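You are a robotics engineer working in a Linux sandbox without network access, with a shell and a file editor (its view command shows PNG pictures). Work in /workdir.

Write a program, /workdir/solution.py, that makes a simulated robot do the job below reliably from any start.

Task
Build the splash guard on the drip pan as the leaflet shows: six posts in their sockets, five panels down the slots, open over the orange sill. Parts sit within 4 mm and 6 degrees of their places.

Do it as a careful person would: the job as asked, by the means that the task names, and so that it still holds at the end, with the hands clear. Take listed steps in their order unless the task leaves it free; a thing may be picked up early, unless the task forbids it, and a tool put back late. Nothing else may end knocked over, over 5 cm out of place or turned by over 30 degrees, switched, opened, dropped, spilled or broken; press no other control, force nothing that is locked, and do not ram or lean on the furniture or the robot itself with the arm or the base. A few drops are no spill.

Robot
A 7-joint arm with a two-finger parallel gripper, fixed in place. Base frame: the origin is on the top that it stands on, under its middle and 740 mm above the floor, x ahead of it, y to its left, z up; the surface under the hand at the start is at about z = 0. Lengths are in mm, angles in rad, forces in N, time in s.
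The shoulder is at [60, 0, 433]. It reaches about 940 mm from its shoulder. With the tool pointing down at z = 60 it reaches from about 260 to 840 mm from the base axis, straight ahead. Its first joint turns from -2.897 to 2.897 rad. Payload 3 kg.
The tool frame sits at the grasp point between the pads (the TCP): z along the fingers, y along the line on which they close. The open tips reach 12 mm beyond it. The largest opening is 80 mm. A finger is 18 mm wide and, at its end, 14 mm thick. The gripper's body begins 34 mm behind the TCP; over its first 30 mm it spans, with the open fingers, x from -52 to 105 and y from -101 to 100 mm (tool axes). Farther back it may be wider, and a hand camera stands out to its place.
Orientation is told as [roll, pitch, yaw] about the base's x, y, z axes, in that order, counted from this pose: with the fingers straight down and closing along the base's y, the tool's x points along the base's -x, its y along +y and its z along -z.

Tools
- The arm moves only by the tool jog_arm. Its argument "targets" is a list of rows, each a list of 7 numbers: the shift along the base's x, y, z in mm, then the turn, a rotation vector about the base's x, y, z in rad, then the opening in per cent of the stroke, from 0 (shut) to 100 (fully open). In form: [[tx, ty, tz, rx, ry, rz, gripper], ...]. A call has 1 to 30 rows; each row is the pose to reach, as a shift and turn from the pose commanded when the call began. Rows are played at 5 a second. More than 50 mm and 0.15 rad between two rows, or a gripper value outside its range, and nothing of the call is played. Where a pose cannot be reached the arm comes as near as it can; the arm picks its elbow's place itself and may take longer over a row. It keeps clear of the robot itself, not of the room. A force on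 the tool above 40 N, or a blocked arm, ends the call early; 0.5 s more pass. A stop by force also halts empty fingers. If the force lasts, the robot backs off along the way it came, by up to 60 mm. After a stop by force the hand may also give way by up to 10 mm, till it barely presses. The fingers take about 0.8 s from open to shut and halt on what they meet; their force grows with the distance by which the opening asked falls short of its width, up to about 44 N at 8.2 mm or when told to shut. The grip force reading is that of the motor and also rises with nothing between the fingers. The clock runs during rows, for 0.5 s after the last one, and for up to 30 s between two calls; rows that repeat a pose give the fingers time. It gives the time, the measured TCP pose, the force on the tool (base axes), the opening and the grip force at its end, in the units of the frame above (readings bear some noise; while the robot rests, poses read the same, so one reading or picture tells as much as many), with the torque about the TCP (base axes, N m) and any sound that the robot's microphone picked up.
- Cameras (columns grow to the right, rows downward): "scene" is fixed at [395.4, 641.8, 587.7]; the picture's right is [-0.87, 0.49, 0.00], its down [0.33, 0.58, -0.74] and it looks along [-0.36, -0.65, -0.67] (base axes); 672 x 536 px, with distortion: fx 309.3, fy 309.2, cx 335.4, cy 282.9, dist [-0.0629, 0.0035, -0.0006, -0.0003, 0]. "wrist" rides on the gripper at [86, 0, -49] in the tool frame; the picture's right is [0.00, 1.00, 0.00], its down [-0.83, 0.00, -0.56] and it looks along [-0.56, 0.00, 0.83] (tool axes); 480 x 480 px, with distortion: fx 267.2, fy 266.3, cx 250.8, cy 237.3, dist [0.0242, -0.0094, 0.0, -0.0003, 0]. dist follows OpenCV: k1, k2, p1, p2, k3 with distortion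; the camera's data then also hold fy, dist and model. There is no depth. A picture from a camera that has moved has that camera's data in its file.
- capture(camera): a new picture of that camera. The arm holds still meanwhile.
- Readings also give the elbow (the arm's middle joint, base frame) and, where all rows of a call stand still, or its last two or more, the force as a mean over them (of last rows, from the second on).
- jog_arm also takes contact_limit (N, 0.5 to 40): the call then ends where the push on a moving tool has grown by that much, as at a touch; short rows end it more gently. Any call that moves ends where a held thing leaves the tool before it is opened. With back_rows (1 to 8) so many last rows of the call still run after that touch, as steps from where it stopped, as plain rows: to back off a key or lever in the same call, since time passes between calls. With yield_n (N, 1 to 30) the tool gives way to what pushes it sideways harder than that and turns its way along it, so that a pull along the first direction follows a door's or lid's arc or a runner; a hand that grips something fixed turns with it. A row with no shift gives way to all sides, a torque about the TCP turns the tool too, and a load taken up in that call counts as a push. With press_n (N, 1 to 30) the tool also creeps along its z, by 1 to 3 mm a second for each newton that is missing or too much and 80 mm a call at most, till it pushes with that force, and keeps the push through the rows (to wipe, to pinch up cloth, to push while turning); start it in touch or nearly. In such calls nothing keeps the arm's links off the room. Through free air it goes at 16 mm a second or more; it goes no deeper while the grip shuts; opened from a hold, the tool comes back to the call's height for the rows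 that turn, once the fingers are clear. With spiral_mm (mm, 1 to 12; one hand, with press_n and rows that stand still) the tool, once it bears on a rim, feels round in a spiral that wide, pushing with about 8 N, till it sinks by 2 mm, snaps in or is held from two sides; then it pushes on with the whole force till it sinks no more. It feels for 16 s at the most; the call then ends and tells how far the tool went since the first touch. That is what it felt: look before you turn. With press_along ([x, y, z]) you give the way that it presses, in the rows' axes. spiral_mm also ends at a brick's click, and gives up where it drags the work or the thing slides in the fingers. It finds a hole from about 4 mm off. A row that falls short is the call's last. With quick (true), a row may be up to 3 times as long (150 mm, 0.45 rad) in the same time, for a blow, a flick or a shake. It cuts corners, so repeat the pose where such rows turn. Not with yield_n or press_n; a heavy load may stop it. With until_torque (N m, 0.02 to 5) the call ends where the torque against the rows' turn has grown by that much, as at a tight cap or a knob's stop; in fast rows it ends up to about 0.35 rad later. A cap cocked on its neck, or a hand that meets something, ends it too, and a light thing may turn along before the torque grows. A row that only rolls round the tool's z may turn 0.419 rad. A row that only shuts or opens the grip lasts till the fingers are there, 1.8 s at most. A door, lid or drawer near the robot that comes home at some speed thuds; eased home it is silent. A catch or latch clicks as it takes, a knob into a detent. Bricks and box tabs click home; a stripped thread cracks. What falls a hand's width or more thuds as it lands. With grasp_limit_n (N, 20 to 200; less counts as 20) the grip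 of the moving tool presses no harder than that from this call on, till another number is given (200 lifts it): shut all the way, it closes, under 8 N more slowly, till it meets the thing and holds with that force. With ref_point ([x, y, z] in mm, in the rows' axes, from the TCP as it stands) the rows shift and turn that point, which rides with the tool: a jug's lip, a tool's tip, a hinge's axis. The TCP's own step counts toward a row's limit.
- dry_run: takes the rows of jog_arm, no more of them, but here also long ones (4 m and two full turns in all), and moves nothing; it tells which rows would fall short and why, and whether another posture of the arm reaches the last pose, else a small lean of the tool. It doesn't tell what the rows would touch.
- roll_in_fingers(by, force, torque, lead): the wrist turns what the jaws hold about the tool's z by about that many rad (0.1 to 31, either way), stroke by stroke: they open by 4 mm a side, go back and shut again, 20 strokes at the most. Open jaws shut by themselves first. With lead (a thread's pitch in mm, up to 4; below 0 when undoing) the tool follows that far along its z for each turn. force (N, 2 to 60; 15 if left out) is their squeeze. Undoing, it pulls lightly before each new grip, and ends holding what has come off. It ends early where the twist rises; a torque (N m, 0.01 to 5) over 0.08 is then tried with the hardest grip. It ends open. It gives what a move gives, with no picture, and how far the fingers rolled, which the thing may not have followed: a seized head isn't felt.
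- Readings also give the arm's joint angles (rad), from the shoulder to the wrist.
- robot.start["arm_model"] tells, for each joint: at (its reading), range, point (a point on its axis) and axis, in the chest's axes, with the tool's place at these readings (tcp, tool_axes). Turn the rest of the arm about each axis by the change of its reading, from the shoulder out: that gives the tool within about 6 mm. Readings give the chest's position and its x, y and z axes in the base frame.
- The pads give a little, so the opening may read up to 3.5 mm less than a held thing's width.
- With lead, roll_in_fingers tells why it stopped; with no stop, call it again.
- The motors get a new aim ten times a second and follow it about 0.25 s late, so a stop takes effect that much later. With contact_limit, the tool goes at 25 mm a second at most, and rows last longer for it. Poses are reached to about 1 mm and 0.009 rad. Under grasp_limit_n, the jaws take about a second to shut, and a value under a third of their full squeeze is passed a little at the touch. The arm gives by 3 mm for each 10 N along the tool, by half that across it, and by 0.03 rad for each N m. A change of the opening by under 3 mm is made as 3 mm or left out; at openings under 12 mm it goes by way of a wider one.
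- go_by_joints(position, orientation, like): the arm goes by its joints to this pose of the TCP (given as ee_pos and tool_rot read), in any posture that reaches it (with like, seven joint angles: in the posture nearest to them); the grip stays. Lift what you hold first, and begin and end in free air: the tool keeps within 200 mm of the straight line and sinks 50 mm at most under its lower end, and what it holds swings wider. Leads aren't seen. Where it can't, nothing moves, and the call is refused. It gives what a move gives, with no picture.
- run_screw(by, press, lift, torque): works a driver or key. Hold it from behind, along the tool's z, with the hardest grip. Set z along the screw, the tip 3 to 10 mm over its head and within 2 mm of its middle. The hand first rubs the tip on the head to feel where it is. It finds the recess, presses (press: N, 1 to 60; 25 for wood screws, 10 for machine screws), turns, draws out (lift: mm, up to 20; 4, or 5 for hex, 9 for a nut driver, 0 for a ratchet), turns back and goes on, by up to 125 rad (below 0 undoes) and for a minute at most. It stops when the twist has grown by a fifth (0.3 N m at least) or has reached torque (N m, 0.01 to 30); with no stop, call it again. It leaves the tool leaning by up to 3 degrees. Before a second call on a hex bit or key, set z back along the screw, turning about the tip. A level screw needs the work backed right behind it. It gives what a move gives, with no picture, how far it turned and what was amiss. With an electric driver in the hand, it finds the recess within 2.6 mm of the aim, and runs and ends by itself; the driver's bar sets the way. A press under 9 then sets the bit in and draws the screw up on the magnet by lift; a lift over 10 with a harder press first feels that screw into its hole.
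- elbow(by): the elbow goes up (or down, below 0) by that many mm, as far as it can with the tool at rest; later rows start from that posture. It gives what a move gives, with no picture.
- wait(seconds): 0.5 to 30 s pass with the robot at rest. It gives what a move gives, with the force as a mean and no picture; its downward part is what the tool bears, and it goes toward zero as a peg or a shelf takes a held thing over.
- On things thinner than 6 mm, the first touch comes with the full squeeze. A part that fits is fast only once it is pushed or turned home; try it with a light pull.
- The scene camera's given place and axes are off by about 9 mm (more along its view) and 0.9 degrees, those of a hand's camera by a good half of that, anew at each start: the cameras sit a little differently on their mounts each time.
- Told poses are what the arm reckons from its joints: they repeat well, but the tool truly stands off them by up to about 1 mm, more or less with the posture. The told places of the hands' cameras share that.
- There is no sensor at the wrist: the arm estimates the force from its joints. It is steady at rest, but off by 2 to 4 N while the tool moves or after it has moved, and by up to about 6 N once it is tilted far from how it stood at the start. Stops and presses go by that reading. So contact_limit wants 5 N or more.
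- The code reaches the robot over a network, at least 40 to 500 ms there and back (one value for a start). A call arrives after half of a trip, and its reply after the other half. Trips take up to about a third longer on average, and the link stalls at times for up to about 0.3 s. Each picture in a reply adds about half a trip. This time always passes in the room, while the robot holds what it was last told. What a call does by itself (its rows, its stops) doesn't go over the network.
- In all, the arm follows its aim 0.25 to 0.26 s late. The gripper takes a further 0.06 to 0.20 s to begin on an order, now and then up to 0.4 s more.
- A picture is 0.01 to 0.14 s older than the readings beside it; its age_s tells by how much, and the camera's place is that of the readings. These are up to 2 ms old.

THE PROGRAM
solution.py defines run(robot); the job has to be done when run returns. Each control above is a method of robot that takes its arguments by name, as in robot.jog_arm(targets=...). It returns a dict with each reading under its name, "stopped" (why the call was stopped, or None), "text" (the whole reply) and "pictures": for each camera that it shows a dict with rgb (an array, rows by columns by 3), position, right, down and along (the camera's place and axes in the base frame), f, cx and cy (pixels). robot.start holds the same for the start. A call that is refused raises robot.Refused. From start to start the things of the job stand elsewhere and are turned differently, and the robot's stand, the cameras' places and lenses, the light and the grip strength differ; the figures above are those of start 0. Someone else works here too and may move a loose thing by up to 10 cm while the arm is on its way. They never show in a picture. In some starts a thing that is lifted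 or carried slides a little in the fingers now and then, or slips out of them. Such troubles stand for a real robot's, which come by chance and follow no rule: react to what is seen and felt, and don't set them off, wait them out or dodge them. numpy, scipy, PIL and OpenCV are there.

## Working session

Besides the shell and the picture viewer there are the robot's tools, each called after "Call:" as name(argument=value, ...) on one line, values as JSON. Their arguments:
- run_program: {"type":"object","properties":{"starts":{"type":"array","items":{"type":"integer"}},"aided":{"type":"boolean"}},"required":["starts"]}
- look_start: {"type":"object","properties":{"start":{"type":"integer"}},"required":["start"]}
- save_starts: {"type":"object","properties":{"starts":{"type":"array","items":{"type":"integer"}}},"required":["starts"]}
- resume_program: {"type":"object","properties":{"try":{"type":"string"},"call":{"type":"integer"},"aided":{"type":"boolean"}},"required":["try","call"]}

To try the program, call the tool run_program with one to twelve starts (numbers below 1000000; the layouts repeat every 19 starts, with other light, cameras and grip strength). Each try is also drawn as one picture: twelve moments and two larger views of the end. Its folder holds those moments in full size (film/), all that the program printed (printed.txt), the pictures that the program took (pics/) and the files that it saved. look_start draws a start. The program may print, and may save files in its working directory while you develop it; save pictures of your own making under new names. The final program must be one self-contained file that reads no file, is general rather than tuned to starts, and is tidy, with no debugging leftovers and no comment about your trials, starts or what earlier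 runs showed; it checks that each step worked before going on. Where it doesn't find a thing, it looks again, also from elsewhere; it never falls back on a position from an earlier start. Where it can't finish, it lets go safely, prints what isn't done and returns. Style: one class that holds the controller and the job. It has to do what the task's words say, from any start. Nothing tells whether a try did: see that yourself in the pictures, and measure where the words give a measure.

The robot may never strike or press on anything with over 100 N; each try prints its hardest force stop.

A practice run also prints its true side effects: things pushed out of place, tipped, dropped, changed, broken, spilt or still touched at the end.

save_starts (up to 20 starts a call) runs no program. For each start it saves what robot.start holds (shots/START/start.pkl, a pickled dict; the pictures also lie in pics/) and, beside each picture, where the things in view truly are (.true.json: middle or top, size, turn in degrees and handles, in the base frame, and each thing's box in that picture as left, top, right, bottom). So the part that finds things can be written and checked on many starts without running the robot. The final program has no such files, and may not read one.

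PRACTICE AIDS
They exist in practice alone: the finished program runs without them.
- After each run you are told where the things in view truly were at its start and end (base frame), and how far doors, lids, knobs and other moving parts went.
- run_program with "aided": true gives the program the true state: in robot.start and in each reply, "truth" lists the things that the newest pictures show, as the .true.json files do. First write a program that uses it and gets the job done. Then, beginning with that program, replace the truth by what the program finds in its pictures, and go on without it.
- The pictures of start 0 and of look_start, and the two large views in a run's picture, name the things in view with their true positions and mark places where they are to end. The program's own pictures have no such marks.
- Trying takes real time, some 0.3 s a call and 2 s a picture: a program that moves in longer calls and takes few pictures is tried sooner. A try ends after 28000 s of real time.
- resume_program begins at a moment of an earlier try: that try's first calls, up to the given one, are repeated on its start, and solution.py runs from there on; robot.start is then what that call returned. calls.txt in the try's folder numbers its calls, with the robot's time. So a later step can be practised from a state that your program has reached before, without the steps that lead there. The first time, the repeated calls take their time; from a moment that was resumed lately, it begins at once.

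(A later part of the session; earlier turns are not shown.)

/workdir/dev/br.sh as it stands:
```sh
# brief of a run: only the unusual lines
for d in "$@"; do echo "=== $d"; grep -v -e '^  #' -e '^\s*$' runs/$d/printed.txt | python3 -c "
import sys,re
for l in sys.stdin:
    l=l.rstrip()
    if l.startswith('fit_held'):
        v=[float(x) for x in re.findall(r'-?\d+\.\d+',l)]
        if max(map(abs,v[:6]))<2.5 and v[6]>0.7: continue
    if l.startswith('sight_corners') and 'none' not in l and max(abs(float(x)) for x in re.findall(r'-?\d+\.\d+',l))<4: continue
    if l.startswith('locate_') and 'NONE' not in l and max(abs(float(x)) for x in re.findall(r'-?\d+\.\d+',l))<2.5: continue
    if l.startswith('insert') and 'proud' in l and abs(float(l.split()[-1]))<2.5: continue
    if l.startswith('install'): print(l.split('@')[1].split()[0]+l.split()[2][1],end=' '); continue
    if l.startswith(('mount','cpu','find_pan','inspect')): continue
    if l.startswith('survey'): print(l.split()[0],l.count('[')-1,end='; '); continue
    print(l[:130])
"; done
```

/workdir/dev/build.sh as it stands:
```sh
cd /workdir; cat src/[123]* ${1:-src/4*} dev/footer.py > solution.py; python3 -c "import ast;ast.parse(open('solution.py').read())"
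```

View /workdir/start0/pics/000_scene.png

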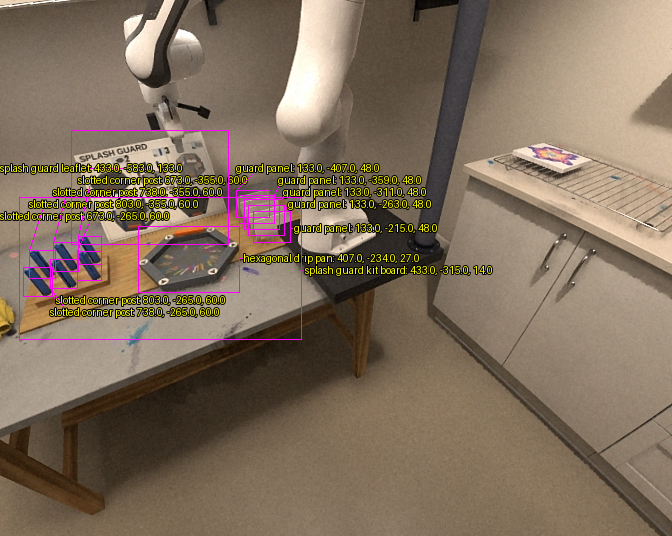

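```bash
cd /workdir; sh dev/build.sh; wc -l solution.py
```

```text
1393 solution.py
```

Call:
run_program(starts=[46,48,50,90,34,35,36,37], aided=true)

```text
start 46: the program ran to its end; ended at 392 s after 236 calls; force stops 0; side effects: none; picture: runs/027_start46/film.png
truly, at the start (base frame, mm): hexagonal drip pan middle [476.0, 152.0, 27.0], turned -64.0 degrees; slotted corner post middle [755.0, 380.0, 60.0], turned -135.0 degrees; slotted corner post middle [709.0, 334.0, 60.0], turned -110.0 degrees; slotted corner post middle [663.0, 288.0, 60.0], turned -85.0 degrees; slotted corner post middle [819.0, 317.0, 60.0], turned -60.0 degrees; slotted corner post middle [773.0, 271.0, 60.0], turned -35.0 degrees; slotted corner post middle [727.0, 225.0, 60.0], turned -10.0 degrees; guard panel middle [246.0, -58.0, 48.0], turned -135.0 degrees; guard panel middle [280.0, -92.0, 48.0], turned -135.0 degrees; guard panel middle [314.0, -126.0, 48.0], turned -135.0 degrees; guard panel middle [348.0, -160.0, 48.0], turned -135.0 degrees; guard panel middle [382.0, -194.0, 48.0], turned -135.0 degrees; splash guard leaflet middle [718.0, -106.0, 133.0], turned -135.0 degrees; splash guard kit board middle [529.0, 83.0, 14.0], turned -135.0 degrees
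truly, at the end (base frame, mm): hexagonal drip pan middle [476.0, 152.0, 27.0], turned -64.0 degrees; slotted corner post middle [342.0, 161.0, 66.0], turned 56.0 degrees; slotted corner post middle [400.0, 40.0, 66.0], turned 116.0 degrees; slotted corner post middle [535.0, 30.0, 66.0], turned 176.0 degrees; slotted corner post middle [417.0, 273.0, 66.0], turned -124.0 degrees; slotted corner post middle [552.0, 264.0, 66.0], turned -64.0 degrees; slotted corner post middle [611.0, 142.0, 66.0], turned -4.0 degrees; guard panel middle [379.0, 217.0, 72.0], turned -124.0 degrees; guard panel middle [485.0, 268.0, 72.0], turned -4.0 degrees; guard panel middle [582.0, 203.0, 72.0], turned -64.0 degrees; guard panel middle [468.0, 35.0, 72.0], turned -4.0 degrees; guard panel middle [574.0, 86.0, 72.0], turned -124.0 degrees; splash guard kit board middle [529.0, 83.0, 14.0], turned -135.0 degrees; splash guard leaflet middle [718.0, -106.0, 133.0], turned -135.0 degrees

start 48: the program ran to its end; ended at 424 s after 244 calls; force stops 0; side effects: none; picture: runs/027_start48/film.png
truly, at the start (base frame, mm): hexagonal drip pan middle [355.0, -239.0, 27.0], turned -95.0 degrees; slotted corner post middle [753.0, -265.0, 60.0], turned 180.0 degrees; slotted corner post middle [688.0, -265.0, 60.0], turned -155.0 degrees; slotted corner post middle [623.0, -265.0, 60.0], turned -130.0 degrees; slotted corner post middle [753.0, -355.0, 60.0], turned -105.0 degrees; slotted corner post middle [688.0, -355.0, 60.0], turned -80.0 degrees; slotted corner post middle [623.0, -355.0, 60.0], turned -55.0 degrees; guard panel middle [83.0, -215.0, 48.0], turned 180.0 degrees; guard panel middle [83.0, -263.0, 48.0], turned 180.0 degrees;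 guard panel middle [83.0, -311.0, 48.0], turned 180.0 degrees; guard panel middle [83.0, -359.0, 48.0], turned 180.0 degrees; guard panel middle [83.0, -407.0, 48.0], turned 180.0 degrees; splash guard kit board middle [383.0, -315.0, 14.0], turned 180.0 degrees; splash guard leaflet middle [383.0, -583.0, 133.0], turned 180.0 degrees
truly, at the end (base frame, mm): hexagonal drip pan middle [356.0, -239.0, 27.0], turned -95.0 degrees; slotted corner post middle [245.0, -161.0, 66.0], turned 25.0 degrees; slotted corner post middle [234.0, -296.0, 66.0], turned 85.0 degrees; slotted corner post middle [344.0, -374.0, 66.0], turned 145.0 degrees; slotted corner post middle [368.0, -105.0, 66.0], turned -155.0 degrees; slotted corner post middle [479.0, -182.0, 66.0], turned -95.0 degrees; slotted corner post middle [467.0, -317.0, 66.0], turned -35.0 degrees; guard panel middle [307.0, -133.0, 72.0], turned 25.0 degrees; guard panel middle [424.0, -144.0, 72.0], turned -35.0 degrees; guard panel middle [473.0, -250.0, 72.0], turned -95.0 degrees; guard panel middle [289.0, -334.0, 72.0], turned 145.0 degrees; guard panel middle [405.0, -346.0, 72.0], turned -155.0 degrees; splash guard kit board middle [383.0, -315.0, 14.0], turned 180.0 degrees; splash guard leaflet middle [383.0, -583.0, 133.0], turned 180.0 degrees

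start 50: the program ran to its end; ended at 373 s after 248 calls; force stops 0; side effects: none; picture: runs/027_start50/film.png
truly, at the start (base frame, mm): hexagonal drip pan middle [494.0, 64.0, 27.0], turned 33.0 degrees; slotted corner post middle [755.0, 380.0, 60.0], turned -135.0 degrees; slotted corner post middle [709.0, 334.0, 60.0], turned -110.0 degrees; slotted corner post middle [663.0, 288.0, 60.0], turned -85.0 degrees; slotted corner post middle [819.0, 317.0, 60.0], turned -60.0 degrees; slotted corner post middle [773.0, 271.0, 60.0], turned -35.0 degrees; slotted corner post middle [727.0, 225.0, 60.0], turned -10.0 degrees; guard panel middle [246.0, -58.0, 48.0], turned -135.0 degrees; guard panel middle [280.0, -92.0, 48.0], turned -135.0 degrees; guard panel middle [314.0, -126.0, 48.0], turned -135.0 degrees; guard panel middle [348.0, -160.0, 48.0], turned -135.0 degrees; guard panel middle [382.0, -194.0, 48.0], turned -135.0 degrees
truly, at the end (base frame, mm): hexagonal drip pan middle [494.0, 64.0, 27.0], turned 33.0 degrees; slotted corner post middle [488.0, 199.0, 66.0], turned -147.0 degrees; slotted corner post middle [608.0, 137.0, 66.0], turned 153.0 degrees; slotted corner post middle [615.0, 3.0, 66.0], turned -147.0 degrees; slotted corner post middle [375.0, 126.0, 66.0], turned 153.0 degrees; slotted corner post middle [381.0, -8.0, 66.0], turned -148.0 degrees; slotted corner post middle [501.0, -70.0, 66.0], turned -87.0 degrees; guard panel middle [431.0, 163.0, 72.0], turned -147.0 degrees; guard panel middle [377.0, 59.0, 72.0], turned -87.0 degrees; guard panel middle [548.0, 169.0, 72.0], turned -27.0 degrees; guard panel middle [441.0, -39.0, 72.0], turned 153.0 degrees; guard panel middle [612.0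, 70.0, 72.0], turned -87.0 degrees; splash guard kit board middle [529.0, 83.0, 14.0], turned -135.0 degrees; splash guard leaflet middle [718.0, -106.0, 133.0], turned -135.0 degrees

start 90: the program ran to its end; ended at 392 s after 252 calls; force stops 0; side effects: none; picture: runs/027_start90/film.png
truly, at the start (base frame, mm): hexagonal drip pan middle [384.0, 73.0, 27.0], turned -54.0 degrees; slotted corner post middle [685.0, 310.0, 60.0], turned -135.0 degrees; slotted corner post middle [639.0, 264.0, 60.0], turned -110.0 degrees; slotted corner post middle [593.0, 218.0, 60.0], turned -85.0 degrees; slotted corner post middle [748.0, 246.0, 60.0], turned -60.0 degrees; slotted corner post middle [702.0, 200.0, 60.0], turned -35.0 degrees; slotted corner post middle [656.0, 154.0, 60.0], turned -10.0 degrees; guard panel middle [175.0, -129.0, 48.0], turned -135.0 degrees; guard panel middle [209.0, -163.0, 48.0], turned -135.0 degrees; guard panel middle [243.0, -197.0, 48.0], turned -135.0 degrees; guard panel middle [277.0, -231.0, 48.0], turned -135.0 degrees; guard panel middle [311.0, -265.0, 48.0], turned -135.0 degrees; splash guard kit board middle [458.0, 13.0, 14.0], turned -135.0 degrees; splash guard leaflet middle [647.0, -177.0, 133.0], turned -135.0 degrees
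truly, at the end (base frame, mm): hexagonal drip pan middle [384.0, 73.0, 27.0], turned -55.0 degrees; slotted corner post middle [250.0, 60.0, 66.0], turned 66.0 degrees; slotted corner post middle [328.0, -50.0, 66.0], turned 125.0 degrees; slotted corner post middle [463.0, -37.0, 66.0], turned -175.0 degrees; slotted corner post middle [306.0, 183.0, 66.0], turned -115.0 degrees; slotted corner post middle [440.0, 196.0, 66.0], turned -55.0 degrees; slotted corner post middle [518.0, 86.0, 66.0], turned 6.0 degrees; guard panel middle [278.0, 121.0, 72.0], turned -115.0 degrees; guard panel middle [375.0, 189.0, 72.0], turned -174.0 degrees; guard panel middle [480.0, 140.0, 72.0], turned -55.0 degrees; guard panel middle [395.0, -43.0, 72.0], turned -174.0 degrees; guard panel middle [491.0, 24.0, 72.0], turned -114.0 degrees; splash guard kit board middle [458.0, 13.0, 14.0], turned -135.0 degrees; splash guard leaflet middle [647.0, -177.0, 133.0], turned -135.0 degrees

start 34: the program ran to its end; ended at 408 s after 259 calls; force stops 0; side effects: none; picture: runs/027_start34/film.png
truly, at the start (base frame, mm): hexagonal drip pan middle [486.0, 165.0, 27.0], turned 123.0 degrees; slotted corner post middle [755.0, 380.0, 60.0], turned -135.0 degrees; slotted corner post middle [709.0, 335.0, 60.0], turned -110.0 degrees; slotted corner post middle [663.0, 289.0, 60.0], turned -85.0 degrees; slotted corner post middle [819.0, 317.0, 60.0], turned -60.0 degrees; slotted corner post middle [773.0, 271.0, 60.0], turned -35.0 degrees; slotted corner post middle [727.0, 225.0, 60.0], turned -10.0 degrees; guard panel middle [246.0, -58.0, 48.0], turned -135.0 degrees; guard panel middle [280.0, -92.0, 48.0], turned -135.0 degrees; guard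 panel middle [314.0, -126.0, 48.0], turned -135.0 degrees; guard panel middle [348.0, -160.0, 48.0], turned -135.0 degrees; guard panel middle [382.0, -194.0, 48.0], turned -135.0 degrees; splash guard leaflet middle [718.0, -106.0, 133.0], turned -135.0 degrees; splash guard kit board middle [529.0, 83.0, 14.0], turned -135.0 degrees
truly, at the end (base frame, mm): hexagonal drip pan middle [486.0, 167.0, 27.0], turned 123.0 degrees; slotted corner post middle [352.0, 161.0, 66.0], turned 63.0 degrees; slotted corner post middle [425.0, 47.0, 66.0], turned -117.0 degrees; slotted corner post middle [560.0, 54.0, 66.0], turned -177.0 degrees; slotted corner post middle [413.0, 281.0, 66.0], turned -117.0 degrees; slotted corner post middle [548.0, 288.0, 66.0], turned -57.0 degrees; slotted corner post middle [621.0, 174.0, 66.0], turned 3.0 degrees; guard panel middle [374.0, -44.0, 59.0], turned -131.0 degrees; guard panel middle [481.0, 285.0, 72.0], turned 3.0 degrees; guard panel middle [388.0, 105.0, 72.0], turned -57.0 degrees; guard panel middle [492.0, 51.0, 72.0], turned 3.0 degrees; guard panel middle [590.0, 114.0, 72.0], turned -117.0 degrees; splash guard leaflet middle [718.0, -106.0, 133.0], turned -135.0 degrees; splash guard kit board middle [529.0, 83.0, 14.0], turned -135.0 degrees

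start 35: the program ran to its end; ended at 363 s after 245 calls; force stops 0; side effects: none; picture: runs/027_start35/film.png
truly, at the start (base frame, mm): hexagonal drip pan middle [433.0, -197.0, 27.0], turned 87.0 degrees; slotted corner post middle [803.0, -265.0, 60.0], turned 180.0 degrees; slotted corner post middle [738.0, -265.0, 60.0], turned -155.0 degrees; slotted corner post middle [673.0, -265.0, 60.0], turned -130.0 degrees; slotted corner post middle [803.0, -355.0, 60.0], turned -105.0 degrees; slotted corner post middle [738.0, -355.0, 60.0], turned -80.0 degrees; slotted corner post middle [673.0, -355.0, 60.0], turned -55.0 degrees; guard panel middle [133.0, -215.0, 48.0], turned 180.0 degrees; guard panel middle [133.0, -263.0, 48.0], turned 180.0 degrees; guard panel middle [133.0, -311.0, 48.0], turned 180.0 degrees; guard panel middle [133.0, -359.0, 48.0], turned 180.0 degrees; guard panel middle [133.0, -407.0, 48.0], turned 180.0 degrees; splash guard kit board middle [433.0, -315.0, 14.0], turned 180.0 degrees; splash guard leaflet middle [433.0, -583.0, 133.0], turned 180.0 degrees
truly, at the end (base frame, mm): hexagonal drip pan middle [433.0, -196.0, 27.0], turned 87.0 degrees; slotted corner post middle [320.0, -123.0, 66.0], turned 27.0 degrees; slotted corner post middle [313.0, -257.0, 66.0], turned 87.0 degrees; slotted corner post middle [426.0, -331.0, 66.0], turned 147.0 degrees; slotted corner post middle [441.0, -61.0, 66.0], turned -153.0 degrees; slotted corner post middle [554.0, -135.0, 66.0], turned -93.0 degrees; slotted corner post middle [546.0, -270.0, 66.0], turned -33.0 degrees; guard panel middle [379.0, -92.0, 72.0], turned -153.0 degrees; guard panel middle [498.0, -99.0, 72.0], turned -33.0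 degrees; guard panel middle [317.0, -191.0, 72.0], turned -93.0 degrees; guard panel middle [368.0, -294.0, 72.0], turned -33.0 degrees; guard panel middle [486.0, -300.0, 72.0], turned -153.0 degrees; splash guard kit board middle [433.0, -315.0, 14.0], turned 180.0 degrees

start 36: the program ran to its end; ended at 381 s after 252 calls; force stops 0; side effects: none; picture: runs/027_start36/film.png
truly, at the start (base frame, mm): hexagonal drip pan middle [479.0, 174.0, 27.0], turned -67.0 degrees; slotted corner post middle [755.0, 380.0, 60.0], turned -135.0 degrees; slotted corner post middle [709.0, 334.0, 60.0], turned -110.0 degrees; slotted corner post middle [663.0, 288.0, 60.0], turned -85.0 degrees; slotted corner post middle [819.0, 317.0, 60.0], turned -60.0 degrees; slotted corner post middle [773.0, 271.0, 60.0], turned -35.0 degrees; slotted corner post middle [727.0, 225.0, 60.0], turned -10.0 degrees; guard panel middle [246.0, -58.0, 48.0], turned -135.0 degrees; guard panel middle [280.0, -92.0, 48.0], turned -135.0 degrees; guard panel middle [314.0, -126.0, 48.0], turned -135.0 degrees; guard panel middle [348.0, -160.0, 48.0], turned -135.0 degrees; guard panel middle [382.0, -194.0, 48.0], turned -135.0 degrees; splash guard kit board middle [529.0, 83.0, 14.0], turned -135.0 degrees
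truly, at the end (base frame, mm): hexagonal drip pan middle [480.0, 174.0, 27.0], turned -67.0 degrees; slotted corner post middle [346.0, 190.0, 66.0], turned 53.0 degrees; slotted corner post middle [400.0, 66.0, 66.0], turned 114.0 degrees; slotted corner post middle [534.0, 50.0, 66.0], turned 173.0 degrees; slotted corner post middle [427.0, 299.0, 66.0], turned -127.0 degrees; slotted corner post middle [561.0, 283.0, 66.0], turned -67.0 degrees; slotted corner post middle [615.0, 158.0, 66.0], turned -7.0 degrees; guard panel middle [496.0, 291.0, 72.0], turned -7.0 degrees; guard panel middle [589.0, 220.0, 72.0], turned -67.0 degrees; guard panel middle [467.0, 59.0, 72.0], turned -7.0 degrees; guard panel middle [458.0, -129.0, 22.0], turned -102.0 degrees; guard panel middle [575.0, 105.0, 72.0], turned -127.0 degrees; splash guard leaflet middle [718.0, -106.0, 133.0], turned -135.0 degrees; splash guard kit board middle [529.0, 83.0, 14.0], turned -135.0 degrees

start 37: the program ran to its end; ended at 425 s after 249 calls; force stops 0; side effects: none; picture: runs/027_start37/film.png
truly, at the start (base frame, mm): hexagonal drip pan middle [451.0, -285.0, 27.0], turned 110.0 degrees; slotted corner post middle [788.0, -262.0, 60.0], turned -180.0 degrees; slotted corner post middle [723.0, -262.0, 60.0], turned -155.0 degrees; slotted corner post middle [658.0, -262.0, 60.0], turned -130.0 degrees; slotted corner post middle [788.0, -352.0, 60.0], turned -105.0 degrees; slotted corner post middle [723.0, -352.0, 60.0], turned -80.0 degrees; slotted corner post middle [658.0, -352.0, 60.0], turned -55.0 degrees; guard panel middle [118.0, -214.0, 48.0], turned -180.0 degrees; guard panel middle [118.0, -262.0, 48.0], turned -180.0 degrees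; guard panel middle [118.0, -310.0, 48.0], turned -180.0 degrees; guard panel middle [118.0, -358.0, 48.0], turned -180.0 degrees; guard panel middle [118.0, -406.0, 48.0], turned -180.0 degrees; splash guard kit board middle [418.0, -313.0, 14.0], turned -180.0 degrees
truly, at the end (base frame, mm): hexagonal drip pan middle [451.0, -285.0, 27.0], turned 110.0 degrees; slotted corner post middle [538.0, -182.0, 66.0], turned 170.0 degrees; slotted corner post middle [584.0, -309.0, 66.0], turned 110.0 degrees; slotted corner post middle [496.0, -412.0, 66.0], turned 170.0 degrees; slotted corner post middle [405.0, -158.0, 66.0], turned 109.0 degrees; slotted corner post middle [318.0, -261.0, 66.0], turned -70.0 degrees; slotted corner post middle [364.0, -388.0, 66.0], turned -130.0 degrees; guard panel middle [471.0, -170.0, 72.0], turned 170.0 degrees; guard panel middle [361.0, -210.0, 72.0], turned -130.0 degrees; guard panel middle [341.0, -325.0, 72.0], turned -70.0 degrees; guard panel middle [539.0, -361.0, 72.0], turned -130.0 degrees; guard panel middle [429.0, -400.0, 72.0], turned 170.0 degrees; splash guard kit board middle [418.0, -313.0, 14.0], turned -180.0 degrees; splash guard leaflet middle [433.0, -583.0, 133.0], turned 180.0 degrees
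```

```bash
cd /workdir && sh dev/br.sh 027_start46 027_start48 027_start50 027_start90 027_start34 027_start35 027_start36 027_start37
```

```text
=== 027_start46
survey_holder@13 6; fit_held@22 top [0.4, -0.1, -0.4] low [-0.1, -0.2, -0.4] share 0.57 tilt 0 x 0
fit_held@27 top [-0.0, -0.0, -0.0] low [0.1, -0.1, -0.0] share 0.60 tilt 1 x 0
33o fit_held@42 top [0.4, 0.3, -0.4] low [0.0, -0.2, -0.4] share 0.60 tilt 0 x 0
fit_held@46 top [0.0, 0.0, -0.1] low [0.3, -0.0, -0.1] share 0.51 tilt 0 x 0
52o fit_held@61 top [0.3, 0.2, -0.4] low [-0.1, -0.3, -0.4] share 0.63 tilt -0 x -0
fit_held@66 top [0.4, 0.1, -0.1] low [0.2, -0.1, -0.1] share 0.57 tilt 0 x -0
72o fit_held@82 top [0.0, 0.0, -0.3] low [-0.5, -0.1, -0.3] share 0.62 tilt 0 x 0
fit_held@86 top [0.3, -0.1, -0.2] low [0.1, 0.1, -0.2] share 0.59 tilt 1 x 0
92o fit_held@101 top [0.5, -0.2, -0.3] low [0.0, -0.6, -0.4] share 0.58 tilt 12 x 2
fit_held@106 top [0.4, -0.0, -0.3] low [0.2, -0.0, -0.3] share 0.46 tilt 12 x 3
112o fit_held@122 top [0.3, -0.3, -0.3] low [-0.0, -0.5, -0.4] share 0.67 tilt 12 x 2
fit_held@127 top [0.2, -0.0, -0.1] low [0.2, 0.0, -0.1] share 0.66 tilt 12 x 3
133o survey_rack@136 5; fit_held@145 top [-0.8, 0.3, 0.5] low [-0.9, 0.3, 0.5] share 0.50 tilt -0 x 0
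fit_held@149 top [0.2, -0.0, -0.7] low [-0.0, 0.0, -0.7] share 0.61 tilt 0 x -0
155a fit_held@164 top [-0.4, -0.3, -0.1] low [-0.5, -0.1, -0.1] share 0.64 tilt -0 x 0
175a fit_held@185 top [-1.0, 0.3, -0.3] low [-1.4, 0.4, -0.3] share 0.59 tilt 0 x 0
195a fit_held@204 top [-0.9, 0.2, -0.8] low [-1.2, 0.1, -0.8] share 0.58 tilt 0 x 0
fit_held@209 top [-0.3, 0.0, 0.7] low [-0.2, -0.0, 0.7] share 0.66 tilt 0 x -1
215a fit_held@224 top [-0.3, -0.1, 1.0] low [-0.4, -0.4, 1.0] share 0.52 tilt -0 x 12
fit_held@228 top [0.2, -0.0, -1.0] low [0.1, -0.1, -1.0] share 0.66 tilt -0 x 11
234a === 027_start48
survey_holder@12 6; fit_held@21 top [0.0, 0.3, -0.8] low [-0.5, 0.4, -0.8] share 0.54 tilt 0 x -0
fit_held@26 top [0.2, 0.1, -0.1] low [0.2, 0.1, -0.1] share 0.60 tilt 0 x -0
32o fit_held@41 top [-0.2, 0.4, -0.4] low [-0.6, 0.5, -0.4] share 0.62 tilt 0 x -0
fit_held@45 top [0.5, 0.1, -0.2] low [0.2, -0.0, -0.2] share 0.49 tilt 0 x -0
51o fit_held@60 top [-0.0, 0.1, -0.8] low [-0.5, 0.2, -0.8] share 0.64 tilt -0 x -0
fit_held@65 top [0.2, 0.1, -0.1] low [0.1, -0.0, -0.1] share 0.61 tilt 0 x -0
71o fit_held@81 top [-0.1, -0.1, -0.9] low [-0.5, 0.3, -0.9] share 0.63 tilt -0 x 0
fit_held@85 top [0.3, 0.0, -0.1] low [0.2, 0.0, -0.1] share 0.61 tilt 0 x 0
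91o fit_held@100 top [-0.2, 0.3, -0.9] low [-0.5, 0.1, -1.0] share 0.57 tilt 22 x 5
fit_held@105 top [0.5, 0.1, -0.2] low [0.3, 0.1, -0.3] share 0.46 tilt 22 x 4
111o fit_held@121 top [0.3, 0.4, -0.7] low [-0.1, 0.6, -0.8] share 0.58 tilt 12 x 2
fit_held@126 top [0.6, 0.1, -0.2] low [0.4, -0.1, -0.3] share 0.62 tilt 12 x 3
132o survey_rack@134 5; fit_held@144 top [-0.8, 0.2, 0.2] low [-0.7, 0.2, 0.2] share 0.66 tilt -0 x 0
fit_held@149 top [0.0, -0.0, -0.2] low [-0.1, 0.2, -0.2] share 0.45 tilt -0 x -1
155a fit_held@164 top [-0.7, 0.1, 0.0] low [-0.7, 0.5, 0.0] share 0.61 tilt -0 x 0
fit_held@168 top [-0.2, 0.0, 0.2] low [-0.1, 0.1, 0.2] share 0.56 tilt -0 x -0
174a fit_held@183 top [-0.7, -0.1, -0.1] low [-0.7, 0.4, -0.1] share 0.47 tilt -0 x 0
fit_held@188 top [0.0, -0.1, 0.0] low [-0.1, 0.2, 0.0] share 0.54 tilt 0 x -1
194a fit_held@204 top [-0.4, 0.1, -0.1] low [0.1, 0.6, -0.1] share 0.44 tilt 0 x 0
fit_held@210 top [-0.2, -0.1, -0.0] low [-0.8, -0.1, -0.0] share 0.52 tilt -0 x -0
216a fit_held@226 top [-0.9, 0.4, 0.1] low [-0.7, 0.5, 0.1] share 0.44 tilt -0 x -0
fit_held@234 top [0.2, 0.0, -0.2] low [0.1, -0.0, -0.2] share 0.66 tilt -0 x -1
240a === 027_start50
survey_holder@14 6; fit_held@23 top [0.2, 0.5, 0.2] low [0.1, 1.0, 0.2] share 0.59 tilt -0 x -0
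fit_held@28 top [0.2, 0.0, -0.0] low [0.2, -0.0, -0.0] share 0.59 tilt 0 x -0
34o fit_held@43 top [0.3, 0.5, 0.1] low [0.1, 0.4, 0.1] share 0.61 tilt 0 x 0
fit_held@48 top [0.1, 0.1, -0.1] low [0.1, -0.0, -0.1] share 0.58 tilt 0 x 0
54o fit_held@64 top [0.5, 0.1, 0.1] low [0.2, 0.0, 0.1] share 0.65 tilt -0 x -0
fit_held@68 top [-0.0, -0.0, -0.0] low [0.0, -0.1, -0.0] share 0.63 tilt 0 x 0
74o fit_held@83 top [0.1, 0.1, 0.2] low [0.0, -0.1, 0.2] share 0.61 tilt 12 x 3
fit_held@88 top [0.5, -0.0, -0.3] low [0.3, 0.0, -0.3] share 0.47 tilt 12 x 3
94o fit_held@104 top [0.4, 0.2, -0.0] low [0.5, 0.0, 0.0] share 0.59 tilt 12 x 2
fit_held@109 top [0.3, 0.1, -0.1] low [0.1, 0.0, -0.2] share 0.59 tilt 12 x 2
115o fit_held@125 top [0.3, 0.1, 0.2] low [0.3, -0.4, 0.2] share 0.67 tilt 22 x 5
fit_held@130 top [0.3, 0.0, -0.2] low [0.4, 0.0, -0.2] share 0.56 tilt 22 x 5
136o survey_rack@139 5; fit_held@148 top [-1.0, 0.7, -0.3] low [-0.2, 0.6, -0.3] share 0.48 tilt -0 x 0
fit_held@152 top [-0.3, -0.1, -0.1] low [-1.0, -0.3, -0.1] share 0.56 tilt -1 x -1
158a fit_held@173 top [-0.8, 0.3, -0.5] low [-0.6, 0.1, -0.5] share 0.64 tilt 0 x 0
fit_held@177 top [-0.0, -0.1, 0.0] low [-0.1, -0.2, 0.0] share 0.64 tilt -0 x -1
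185a fit_held@194 top [-0.0, 0.1, -0.3] low [-0.0, -0.2, -0.3] share 0.65 tilt 0 x -0
fit_held@199 top [0.0, 0.0, -0.1] low [0.1, -0.0, -0.1] share 0.68 tilt 0 x -0
205a fit_held@214 top [-0.0, 0.4, -0.5] low [0.0, 0.2, -0.5] share 0.60 tilt 0 x -0
fit_held@218 top [-0.1, 0.0, 0.0] low [-0.1, 0.0, 0.0] share 0.63 tilt -0 x -0
224a fit_held@233 top [-0.7, 0.1, -0.2] low [-0.5, 0.3, -0.2] share 0.49 tilt 0 x 12
fit_held@237 top [-0.0, 0.1, 0.1] low [-0.1, 0.1, 0.1] share 0.63 tilt 0 x 11
243a === 027_start90
survey_holder@13 6; fit_held@22 top [-0.4, -0.1, -0.5] low [-0.9, -0.0, -0.5] share 0.60 tilt -0 x 0
fit_held@26 top [0.2, 0.1, -0.1] low [0.2, -0.0, -0.1] share 0.60 tilt 0 x -0
32o fit_held@41 top [0.5, 0.1, -0.6] low [0.1, 0.2, -0.6] share 0.55 tilt 0 x 0
fit_held@45 top [0.1, 0.0, -0.1] low [-0.2, 0.0, -0.1] share 0.61 tilt 0 x 1
51o fit_held@60 top [-0.1, 0.1, -0.5] low [-0.2, -0.2, -0.6] share 0.62 tilt 22 x 4
fit_held@64 top [0.2, 0.0, -0.1] low [0.2, 0.0, -0.1] share 0.54 tilt 22 x 4
70o fit_held@79 top [-0.0, 0.2, -0.4] low [-0.3, 0.5, -0.4] share 0.47 tilt 0 x 0
fit_held@85 top [0.4, 0.0, -0.1] low [-0.0, -0.3, -0.1] share 0.58 tilt 0 x 0
91o fit_held@100 top [0.7, -0.2, -0.8] low [0.4, -0.3, -1.1] share 0.56 tilt 42 x 8
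fit_held@104 top [0.6, 0.0, -0.4] low [0.7, -0.2, -0.3] share 0.46 tilt 42 x 9
110o fit_held@120 top [-0.3, 0.2, -0.4] low [-0.5, -0.1, -0.5] share 0.57 tilt 22 x 5
fit_held@124 top [0.3, 0.1, -0.2] low [0.4, -0.1, -0.2] share 0.54 tilt 22 x 4
130o survey_rack@133 5; fit_held@146 top [0.2, 0.1, -0.5] low [0.1, 0.3, -0.5] share 0.69 tilt 0 x 0
fit_held@151 top [-0.1, -0.0, -0.0] low [-0.1, 0.0, -0.0] share 0.55 tilt 0 x 0
157a fit_held@170 top [-1.2, 0.5, -0.1] low [-1.0, 0.6, -0.1] share 0.66 tilt 0 x 12
fit_held@174 top [0.0, -0.0, -0.4] low [-0.1, 0.1, -0.4] share 0.66 tilt -0 x 11
180a fit_held@189 top [-1.0, 0.1, -0.6] low [-1.1, 0.4, -0.6] share 0.61 tilt 0 x 0
fit_held@194 top [-0.0, -0.0, -0.1] low [0.0, -0.0, -0.1] share 0.65 tilt 0 x -1
200a fit_held@210 top [-0.3, 0.4, -0.8] low [-0.3, 0.7, -0.8] share 0.70 tilt -0 x -0
fit_held@219 top [0.1, -0.0, -0.3] low [-0.1, 0.0, -0.3] share 0.60 tilt 0 x -1
225a fit_held@236 top [-0.6, 0.2, -0.7] low [-0.8, 0.4, -1.0] share 0.70 tilt 45 x 46
fit_held@240 top [1.3, -0.1, 6.3] low [-0.6, -0.1, 4.3] share 0.72 tilt 45 x 45
insert@242 proud 27.9
press_home@248 6.4
250a === 027_start34
survey_holder@13 6; fit_held@22 top [0.4, 0.4, -0.4] low [0.3, 0.8, -0.4] share 0.55 tilt -0 x -0
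fit_held@27 top [0.3, 0.0, -0.1] low [-0.1, 0.1, -0.1] share 0.61 tilt -0 x 0
34o fit_held@43 top [0.6, 0.2, -0.2] low [0.3, 0.6, -0.2] share 0.60 tilt -0 x 0
fit_held@47 top [0.3, 0.1, -0.1] low [0.2, 0.0, -0.1] share 0.54 tilt 0 x 1
53o fit_held@62 top [-0.0, 0.6, -0.6] low [0.3, 0.4, -0.6] share 0.63 tilt 0 x 0
fit_held@67 top [0.4, 0.1, -0.2] low [0.1, 0.0, -0.2] share 0.63 tilt -0 x 0
73o fit_held@83 top [0.7, 0.4, -0.4] low [0.5, 0.5, -0.4] share 0.62 tilt 0 x -0
fit_held@87 top [0.3, 0.1, -0.1] low [0.2, 0.0, -0.1] share 0.61 tilt 0 x 1
insert@91 OUT
fit_held@93 top [0.1, 0.0, -0.0] low [0.1, 0.1, -0.0] share 0.61 tilt 0 x 1
100o fit_held@109 top [0.5, 0.2, -0.3] low [0.4, 0.3, -0.3] share 0.61 tilt 12 x 2
fit_held@114 top [0.1, 0.1, -0.1] low [0.2, -0.0, -0.1] share 0.52 tilt 12 x 3
120o fit_held@135 top [0.3, -0.0, -0.2] low [0.2, 0.0, -0.2] share 0.67 tilt 12 x 2
141o survey_rack@144 5; fit_held@155 top [-0.7, 0.4, 2.1] low [2.4, 0.7, 2.0] share 0.54 tilt -0 x 0
fit_held@159 top [0.3, 0.2, -2.4] low [-2.6, -0.1, -2.3] share 0.65 tilt -2 x -0
165a fit_held@174 top [-0.3, 0.3, -0.6] low [-0.2, 0.5, -0.6] share 0.64 tilt -0 x -0
185a fit_held@195 top [-0.2, 0.3, -0.4] low [-0.1, 0.4, -0.4] share 0.62 tilt 0 x -0
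fit_held@199 top [-0.1, 0.1, 0.1] low [-0.3, 0.2, 0.1] share 0.63 tilt 0 x -0
205a fit_held@214 top [0.0, -0.0, -0.5] low [0.1, 0.6, -0.5] share 0.62 tilt 0 x 0
fit_held@219 top [-0.1, -0.1, 0.1] low [-0.2, -0.3, 0.1] share 0.60 tilt -0 x 0
225a ODD 233 ['stopped in row 8: the held thing left the tool; the commanded pose is now the measured one']
Setback: stopped in row 8: the held thing left the tool; the commanded pose is now the measured one
survey_rack@238 0; Setback: no panel is left in the stock
survey_rack@243 0; Setback: no panel is left in the stock
survey_rack@249 0; Setback: no panel is left in the stock
survey_rack@254 0; Setback: no panel is left in the stock
survey_rack@259 0; Setback: no panel is left in the stock
=== 027_start35
survey_holder@13 6; fit_held@22 top [0.2, 0.2, -0.3] low [-0.2, 0.1, -0.3] share 0.56 tilt 0 x 0
fit_held@26 top [0.1, -0.1, -0.0] low [0.0, 0.0, -0.0] share 0.57 tilt 0 x 0
32o fit_held@41 top [0.3, 0.3, -0.2] low [0.2, -0.0, -0.2] share 0.60 tilt 0 x 0
fit_held@45 top [0.2, 0.0, -0.1] low [0.1, -0.2, -0.1] share 0.47 tilt 0 x 1
51o fit_held@60 top [0.7, 0.1, -0.4] low [0.5, 0.2, -0.4] share 0.63 tilt 0 x 0
fit_held@65 top [0.2, -0.1, -0.0] low [0.1, -0.1, -0.0] share 0.60 tilt 0 x 1
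71o fit_held@81 top [0.3, 0.3, -0.4] low [0.0, 0.7, -0.4] share 0.61 tilt -0 x -0
fit_held@85 top [0.0, 0.0, -0.0] low [0.0, 0.0, -0.0] share 0.61 tilt 0 x 0
91o fit_held@100 top [0.4, 0.2, -0.2] low [0.1, 0.1, -0.3] share 0.56 tilt 22 x 5
fit_held@105 top [0.3, -0.0, -0.2] low [0.3, -0.0, -0.1] share 0.50 tilt 22 x 5
111o fit_held@121 top [0.7, 0.3, -0.4] low [0.7, 0.2, -0.4] share 0.65 tilt 12 x 3
fit_held@126 top [0.3, 0.1, -0.1] low [0.2, 0.3, -0.2] share 0.62 tilt 12 x 3
132o survey_rack@134 5; fit_held@144 top [-1.1, 0.2, -0.4] low [-1.3, -0.1, -0.4] share 0.51 tilt 0 x -0
fit_held@148 top [-0.2, 0.2, 0.3] low [-0.0, 0.1, 0.3] share 0.48 tilt 0 x -1
154a fit_held@163 top [-0.5, 0.4, -1.0] low [-1.0, 0.2, -1.0] share 0.59 tilt -0 x 0
fit_held@168 top [-0.0, -0.1, -0.2] low [-0.3, 0.0, -0.2] share 0.50 tilt 0 x -0
174a fit_held@184 top [-0.4, 0.1, -0.2] low [-0.8, -0.1, -0.2] share 0.54 tilt 0 x 0
fit_held@188 top [-0.3, -0.0, 0.2] low [-0.3, 0.1, 0.2] share 0.56 tilt 0 x -0
194a fit_held@203 top [-0.2, -0.0, -0.7] low [-0.9, -0.1, -0.7] share 0.48 tilt -0 x -0
fit_held@208 top [-0.4, -0.0, 0.5] low [-0.0, -0.1, 0.5] share 0.53 tilt 0 x -0
214a fit_held@224 top [-0.7, 0.0, -2.6] low [-2.0, 0.3, -2.6] share 0.50 tilt 0 x -0
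fit_held@228 top [-3.4, -0.1, -5.0] low [4.1, -0.8, -5.2] share 0.55 tilt 1 x -1
fit_held@230 top [0.6, -0.2, -0.6] low [0.0, -0.4, -0.6] share 0.61 tilt -4 x -4
insert@234 proud 7.8
press_home@239 0.6
243a === 027_start36
survey_holder@13 6; fit_held@22 top [-0.0, 0.0, -0.3] low [-0.5, 0.3, -0.3] share 0.52 tilt 0 x 0
fit_held@26 top [0.1, 0.0, -0.0] low [-0.1, -0.1, -0.0] share 0.58 tilt 0 x -0
32o fit_held@41 top [-0.1, 0.3, -0.2] low [-0.6, 0.4, -0.2] share 0.61 tilt -0 x 0
fit_held@45 top [0.1, 0.1, -0.0] low [0.1, 0.0, -0.0] share 0.55 tilt 0 x 0
51o fit_held@60 top [-0.1, 0.2, -0.1] low [-0.4, 0.5, -0.1] share 0.63 tilt -0 x 0
fit_held@65 top [0.2, 0.0, -0.1] low [0.2, 0.0, -0.1] share 0.57 tilt 0 x 0
72o fit_held@82 top [-0.2, 0.2, -0.3] low [-0.5, 0.7, -0.3] share 0.61 tilt 0 x 0
fit_held@86 top [0.1, -0.0, -0.0] low [0.0, 0.0, -0.0] share 0.60 tilt 0 x 0
92o fit_held@101 top [0.0, 0.0, -0.2] low [-0.3, -0.3, -0.3] share 0.59 tilt 12 x 3
fit_held@106 top [0.4, 0.0, -0.2] low [0.1, 0.2, -0.2] share 0.45 tilt 12 x 3
112o fit_held@122 top [-0.6, 0.2, -0.2] low [-0.6, 0.1, -0.2] share 0.68 tilt 12 x 3
fit_held@127 top [0.4, 0.1, -0.2] low [0.2, -0.0, -0.3] share 0.65 tilt 12 x 2
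133o survey_rack@136 5; fit_held@145 top [-0.3, 0.5, -1.0] low [-0.7, 0.6, -1.0] share 0.50 tilt 0 x -0
fit_held@149 top [-0.2, -0.1, 0.2] low [-0.0, 0.2, 0.2] share 0.47 tilt 0 x -0
155a fit_held@164 top [-0.4, 0.4, 0.6] low [-0.2, 0.8, 0.6] share 0.56 tilt -0 x -0
ODD 165 ['heard: thud', 'stopped: the held thing left the tool; the commanded pose is now the measured one']
Setback: the held thing left the tool; the commanded pose is now the measured one
survey_rack@170 3; fit_held@179 top [-0.5, 0.1, 0.2] low [-0.5, 0.3, 0.2] share 0.57 tilt 0 x 0
fit_held@184 top [0.1, -0.1, -0.0] low [0.4, 0.0, -0.0] share 0.56 tilt 0 x 0
190a fit_held@200 top [-0.5, -0.0, 0.1] low [-0.6, 0.3, 0.1] share 0.58 tilt 0 x 1
fit_held@204 top [0.3, 0.1, -0.5] low [0.3, 0.2, -0.5] share 0.51 tilt 0 x 0
210a fit_held@219 top [-0.3, 0.2, 0.3] low [-0.3, 0.0, 0.3] share 0.50 tilt 0 x 12
fit_held@224 top [0.0, 0.0, -0.2] low [-0.4, -0.3, -0.2] share 0.49 tilt 0 x 12
230a survey_rack@232 0; Setback: no panel is left in the stock
survey_rack@237 0; Setback: no panel is left in the stock
survey_rack@242 0; Setback: no panel is left in the stock
survey_rack@247 0; Setback: no panel is left in the stock
survey_rack@252 0; Setback: no panel is left in the stock
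=== 027_start37
survey_holder@12 6; fit_held@21 top [0.9, 0.1, -0.5] low [0.9, -0.1, -0.5] share 0.57 tilt -0 x 0
fit_held@26 top [0.1, 0.1, -0.1] low [0.0, 0.1, -0.1] share 0.61 tilt -0 x 1
32o fit_held@41 top [0.3, 0.1, -0.2] low [0.3, -0.3, -0.2] share 0.60 tilt 0 x 0
fit_held@46 top [0.3, 0.0, -0.1] low [0.2, -0.0, -0.1] share 0.61 tilt 0 x 0
52o fit_held@61 top [0.3, 0.2, -0.5] low [0.1, -0.4, -0.5] share 0.64 tilt 0 x 0
fit_held@65 top [0.1, 0.1, -0.0] low [0.1, 0.0, -0.0] share 0.61 tilt 0 x 0
71o fit_held@80 top [0.7, 0.3, -0.5] low [0.5, -0.2, -0.5] share 0.64 tilt -0 x -0
fit_held@85 top [0.1, 0.1, -0.0] low [0.0, 0.0, -0.0] share 0.63 tilt -0 x 1
91o fit_held@101 top [0.2, 0.4, -0.3] low [0.0, -0.1, -0.3] share 0.62 tilt -0 x -0
fit_held@105 top [0.4, 0.1, -0.2] low [0.2, 0.1, -0.2] share 0.63 tilt -0 x 0
111o fit_held@120 top [0.5, 0.2, -0.2] low [0.5, 0.1, -0.2] share 0.70 tilt 12 x 3
fit_held@125 top [0.4, 0.0, -0.2] low [0.3, 0.0, -0.3] share 0.62 tilt 12 x 3
131o survey_rack@134 5; ODD 143 ['stopped in row 3: the held thing left the tool; the commanded pose is now the measured one']
Setback: stopped in row 3: the held thing left the tool; the commanded pose is now the measured one
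survey_rack@149 5; fit_held@159 top [-0.4, 0.2, 0.4] low [-0.2, 0.2, 0.4] share 0.68 tilt -0 x 1
fit_held@163 top [0.0, 0.0, 0.0] low [-0.0, 0.1, 0.0] share 0.52 tilt -0 x 0
169a fit_held@178 top [-0.9, 0.3, 0.6] low [-0.7, 0.3, 0.6] share 0.66 tilt -0 x -0
fit_held@182 top [-0.5, 0.1, 1.0] low [-0.1, 0.0, 1.0] share 0.59 tilt -0 x -1
188a fit_held@197 top [-0.7, 0.2, 0.5] low [-0.7, -0.1, 0.5] share 0.64 tilt -0 x -0
fit_held@202 top [-0.4, -0.0, 0.8] low [-0.2, -0.0, 0.8] share 0.65 tilt -0 x -1
208a fit_held@218 top [-0.1, 0.6, 0.0] low [1.2, 0.7, 0.0] share 0.57 tilt -0 x 0
fit_held@222 top [-0.9, 0.1, 1.1] low [-1.8, 0.0, 1.1] share 0.61 tilt -1 x 0
228a fit_held@237 top [-0.7, 0.9, 0.4] low [-0.5, 0.7, 0.4] share 0.57 tilt -0 x 0
247a 
```

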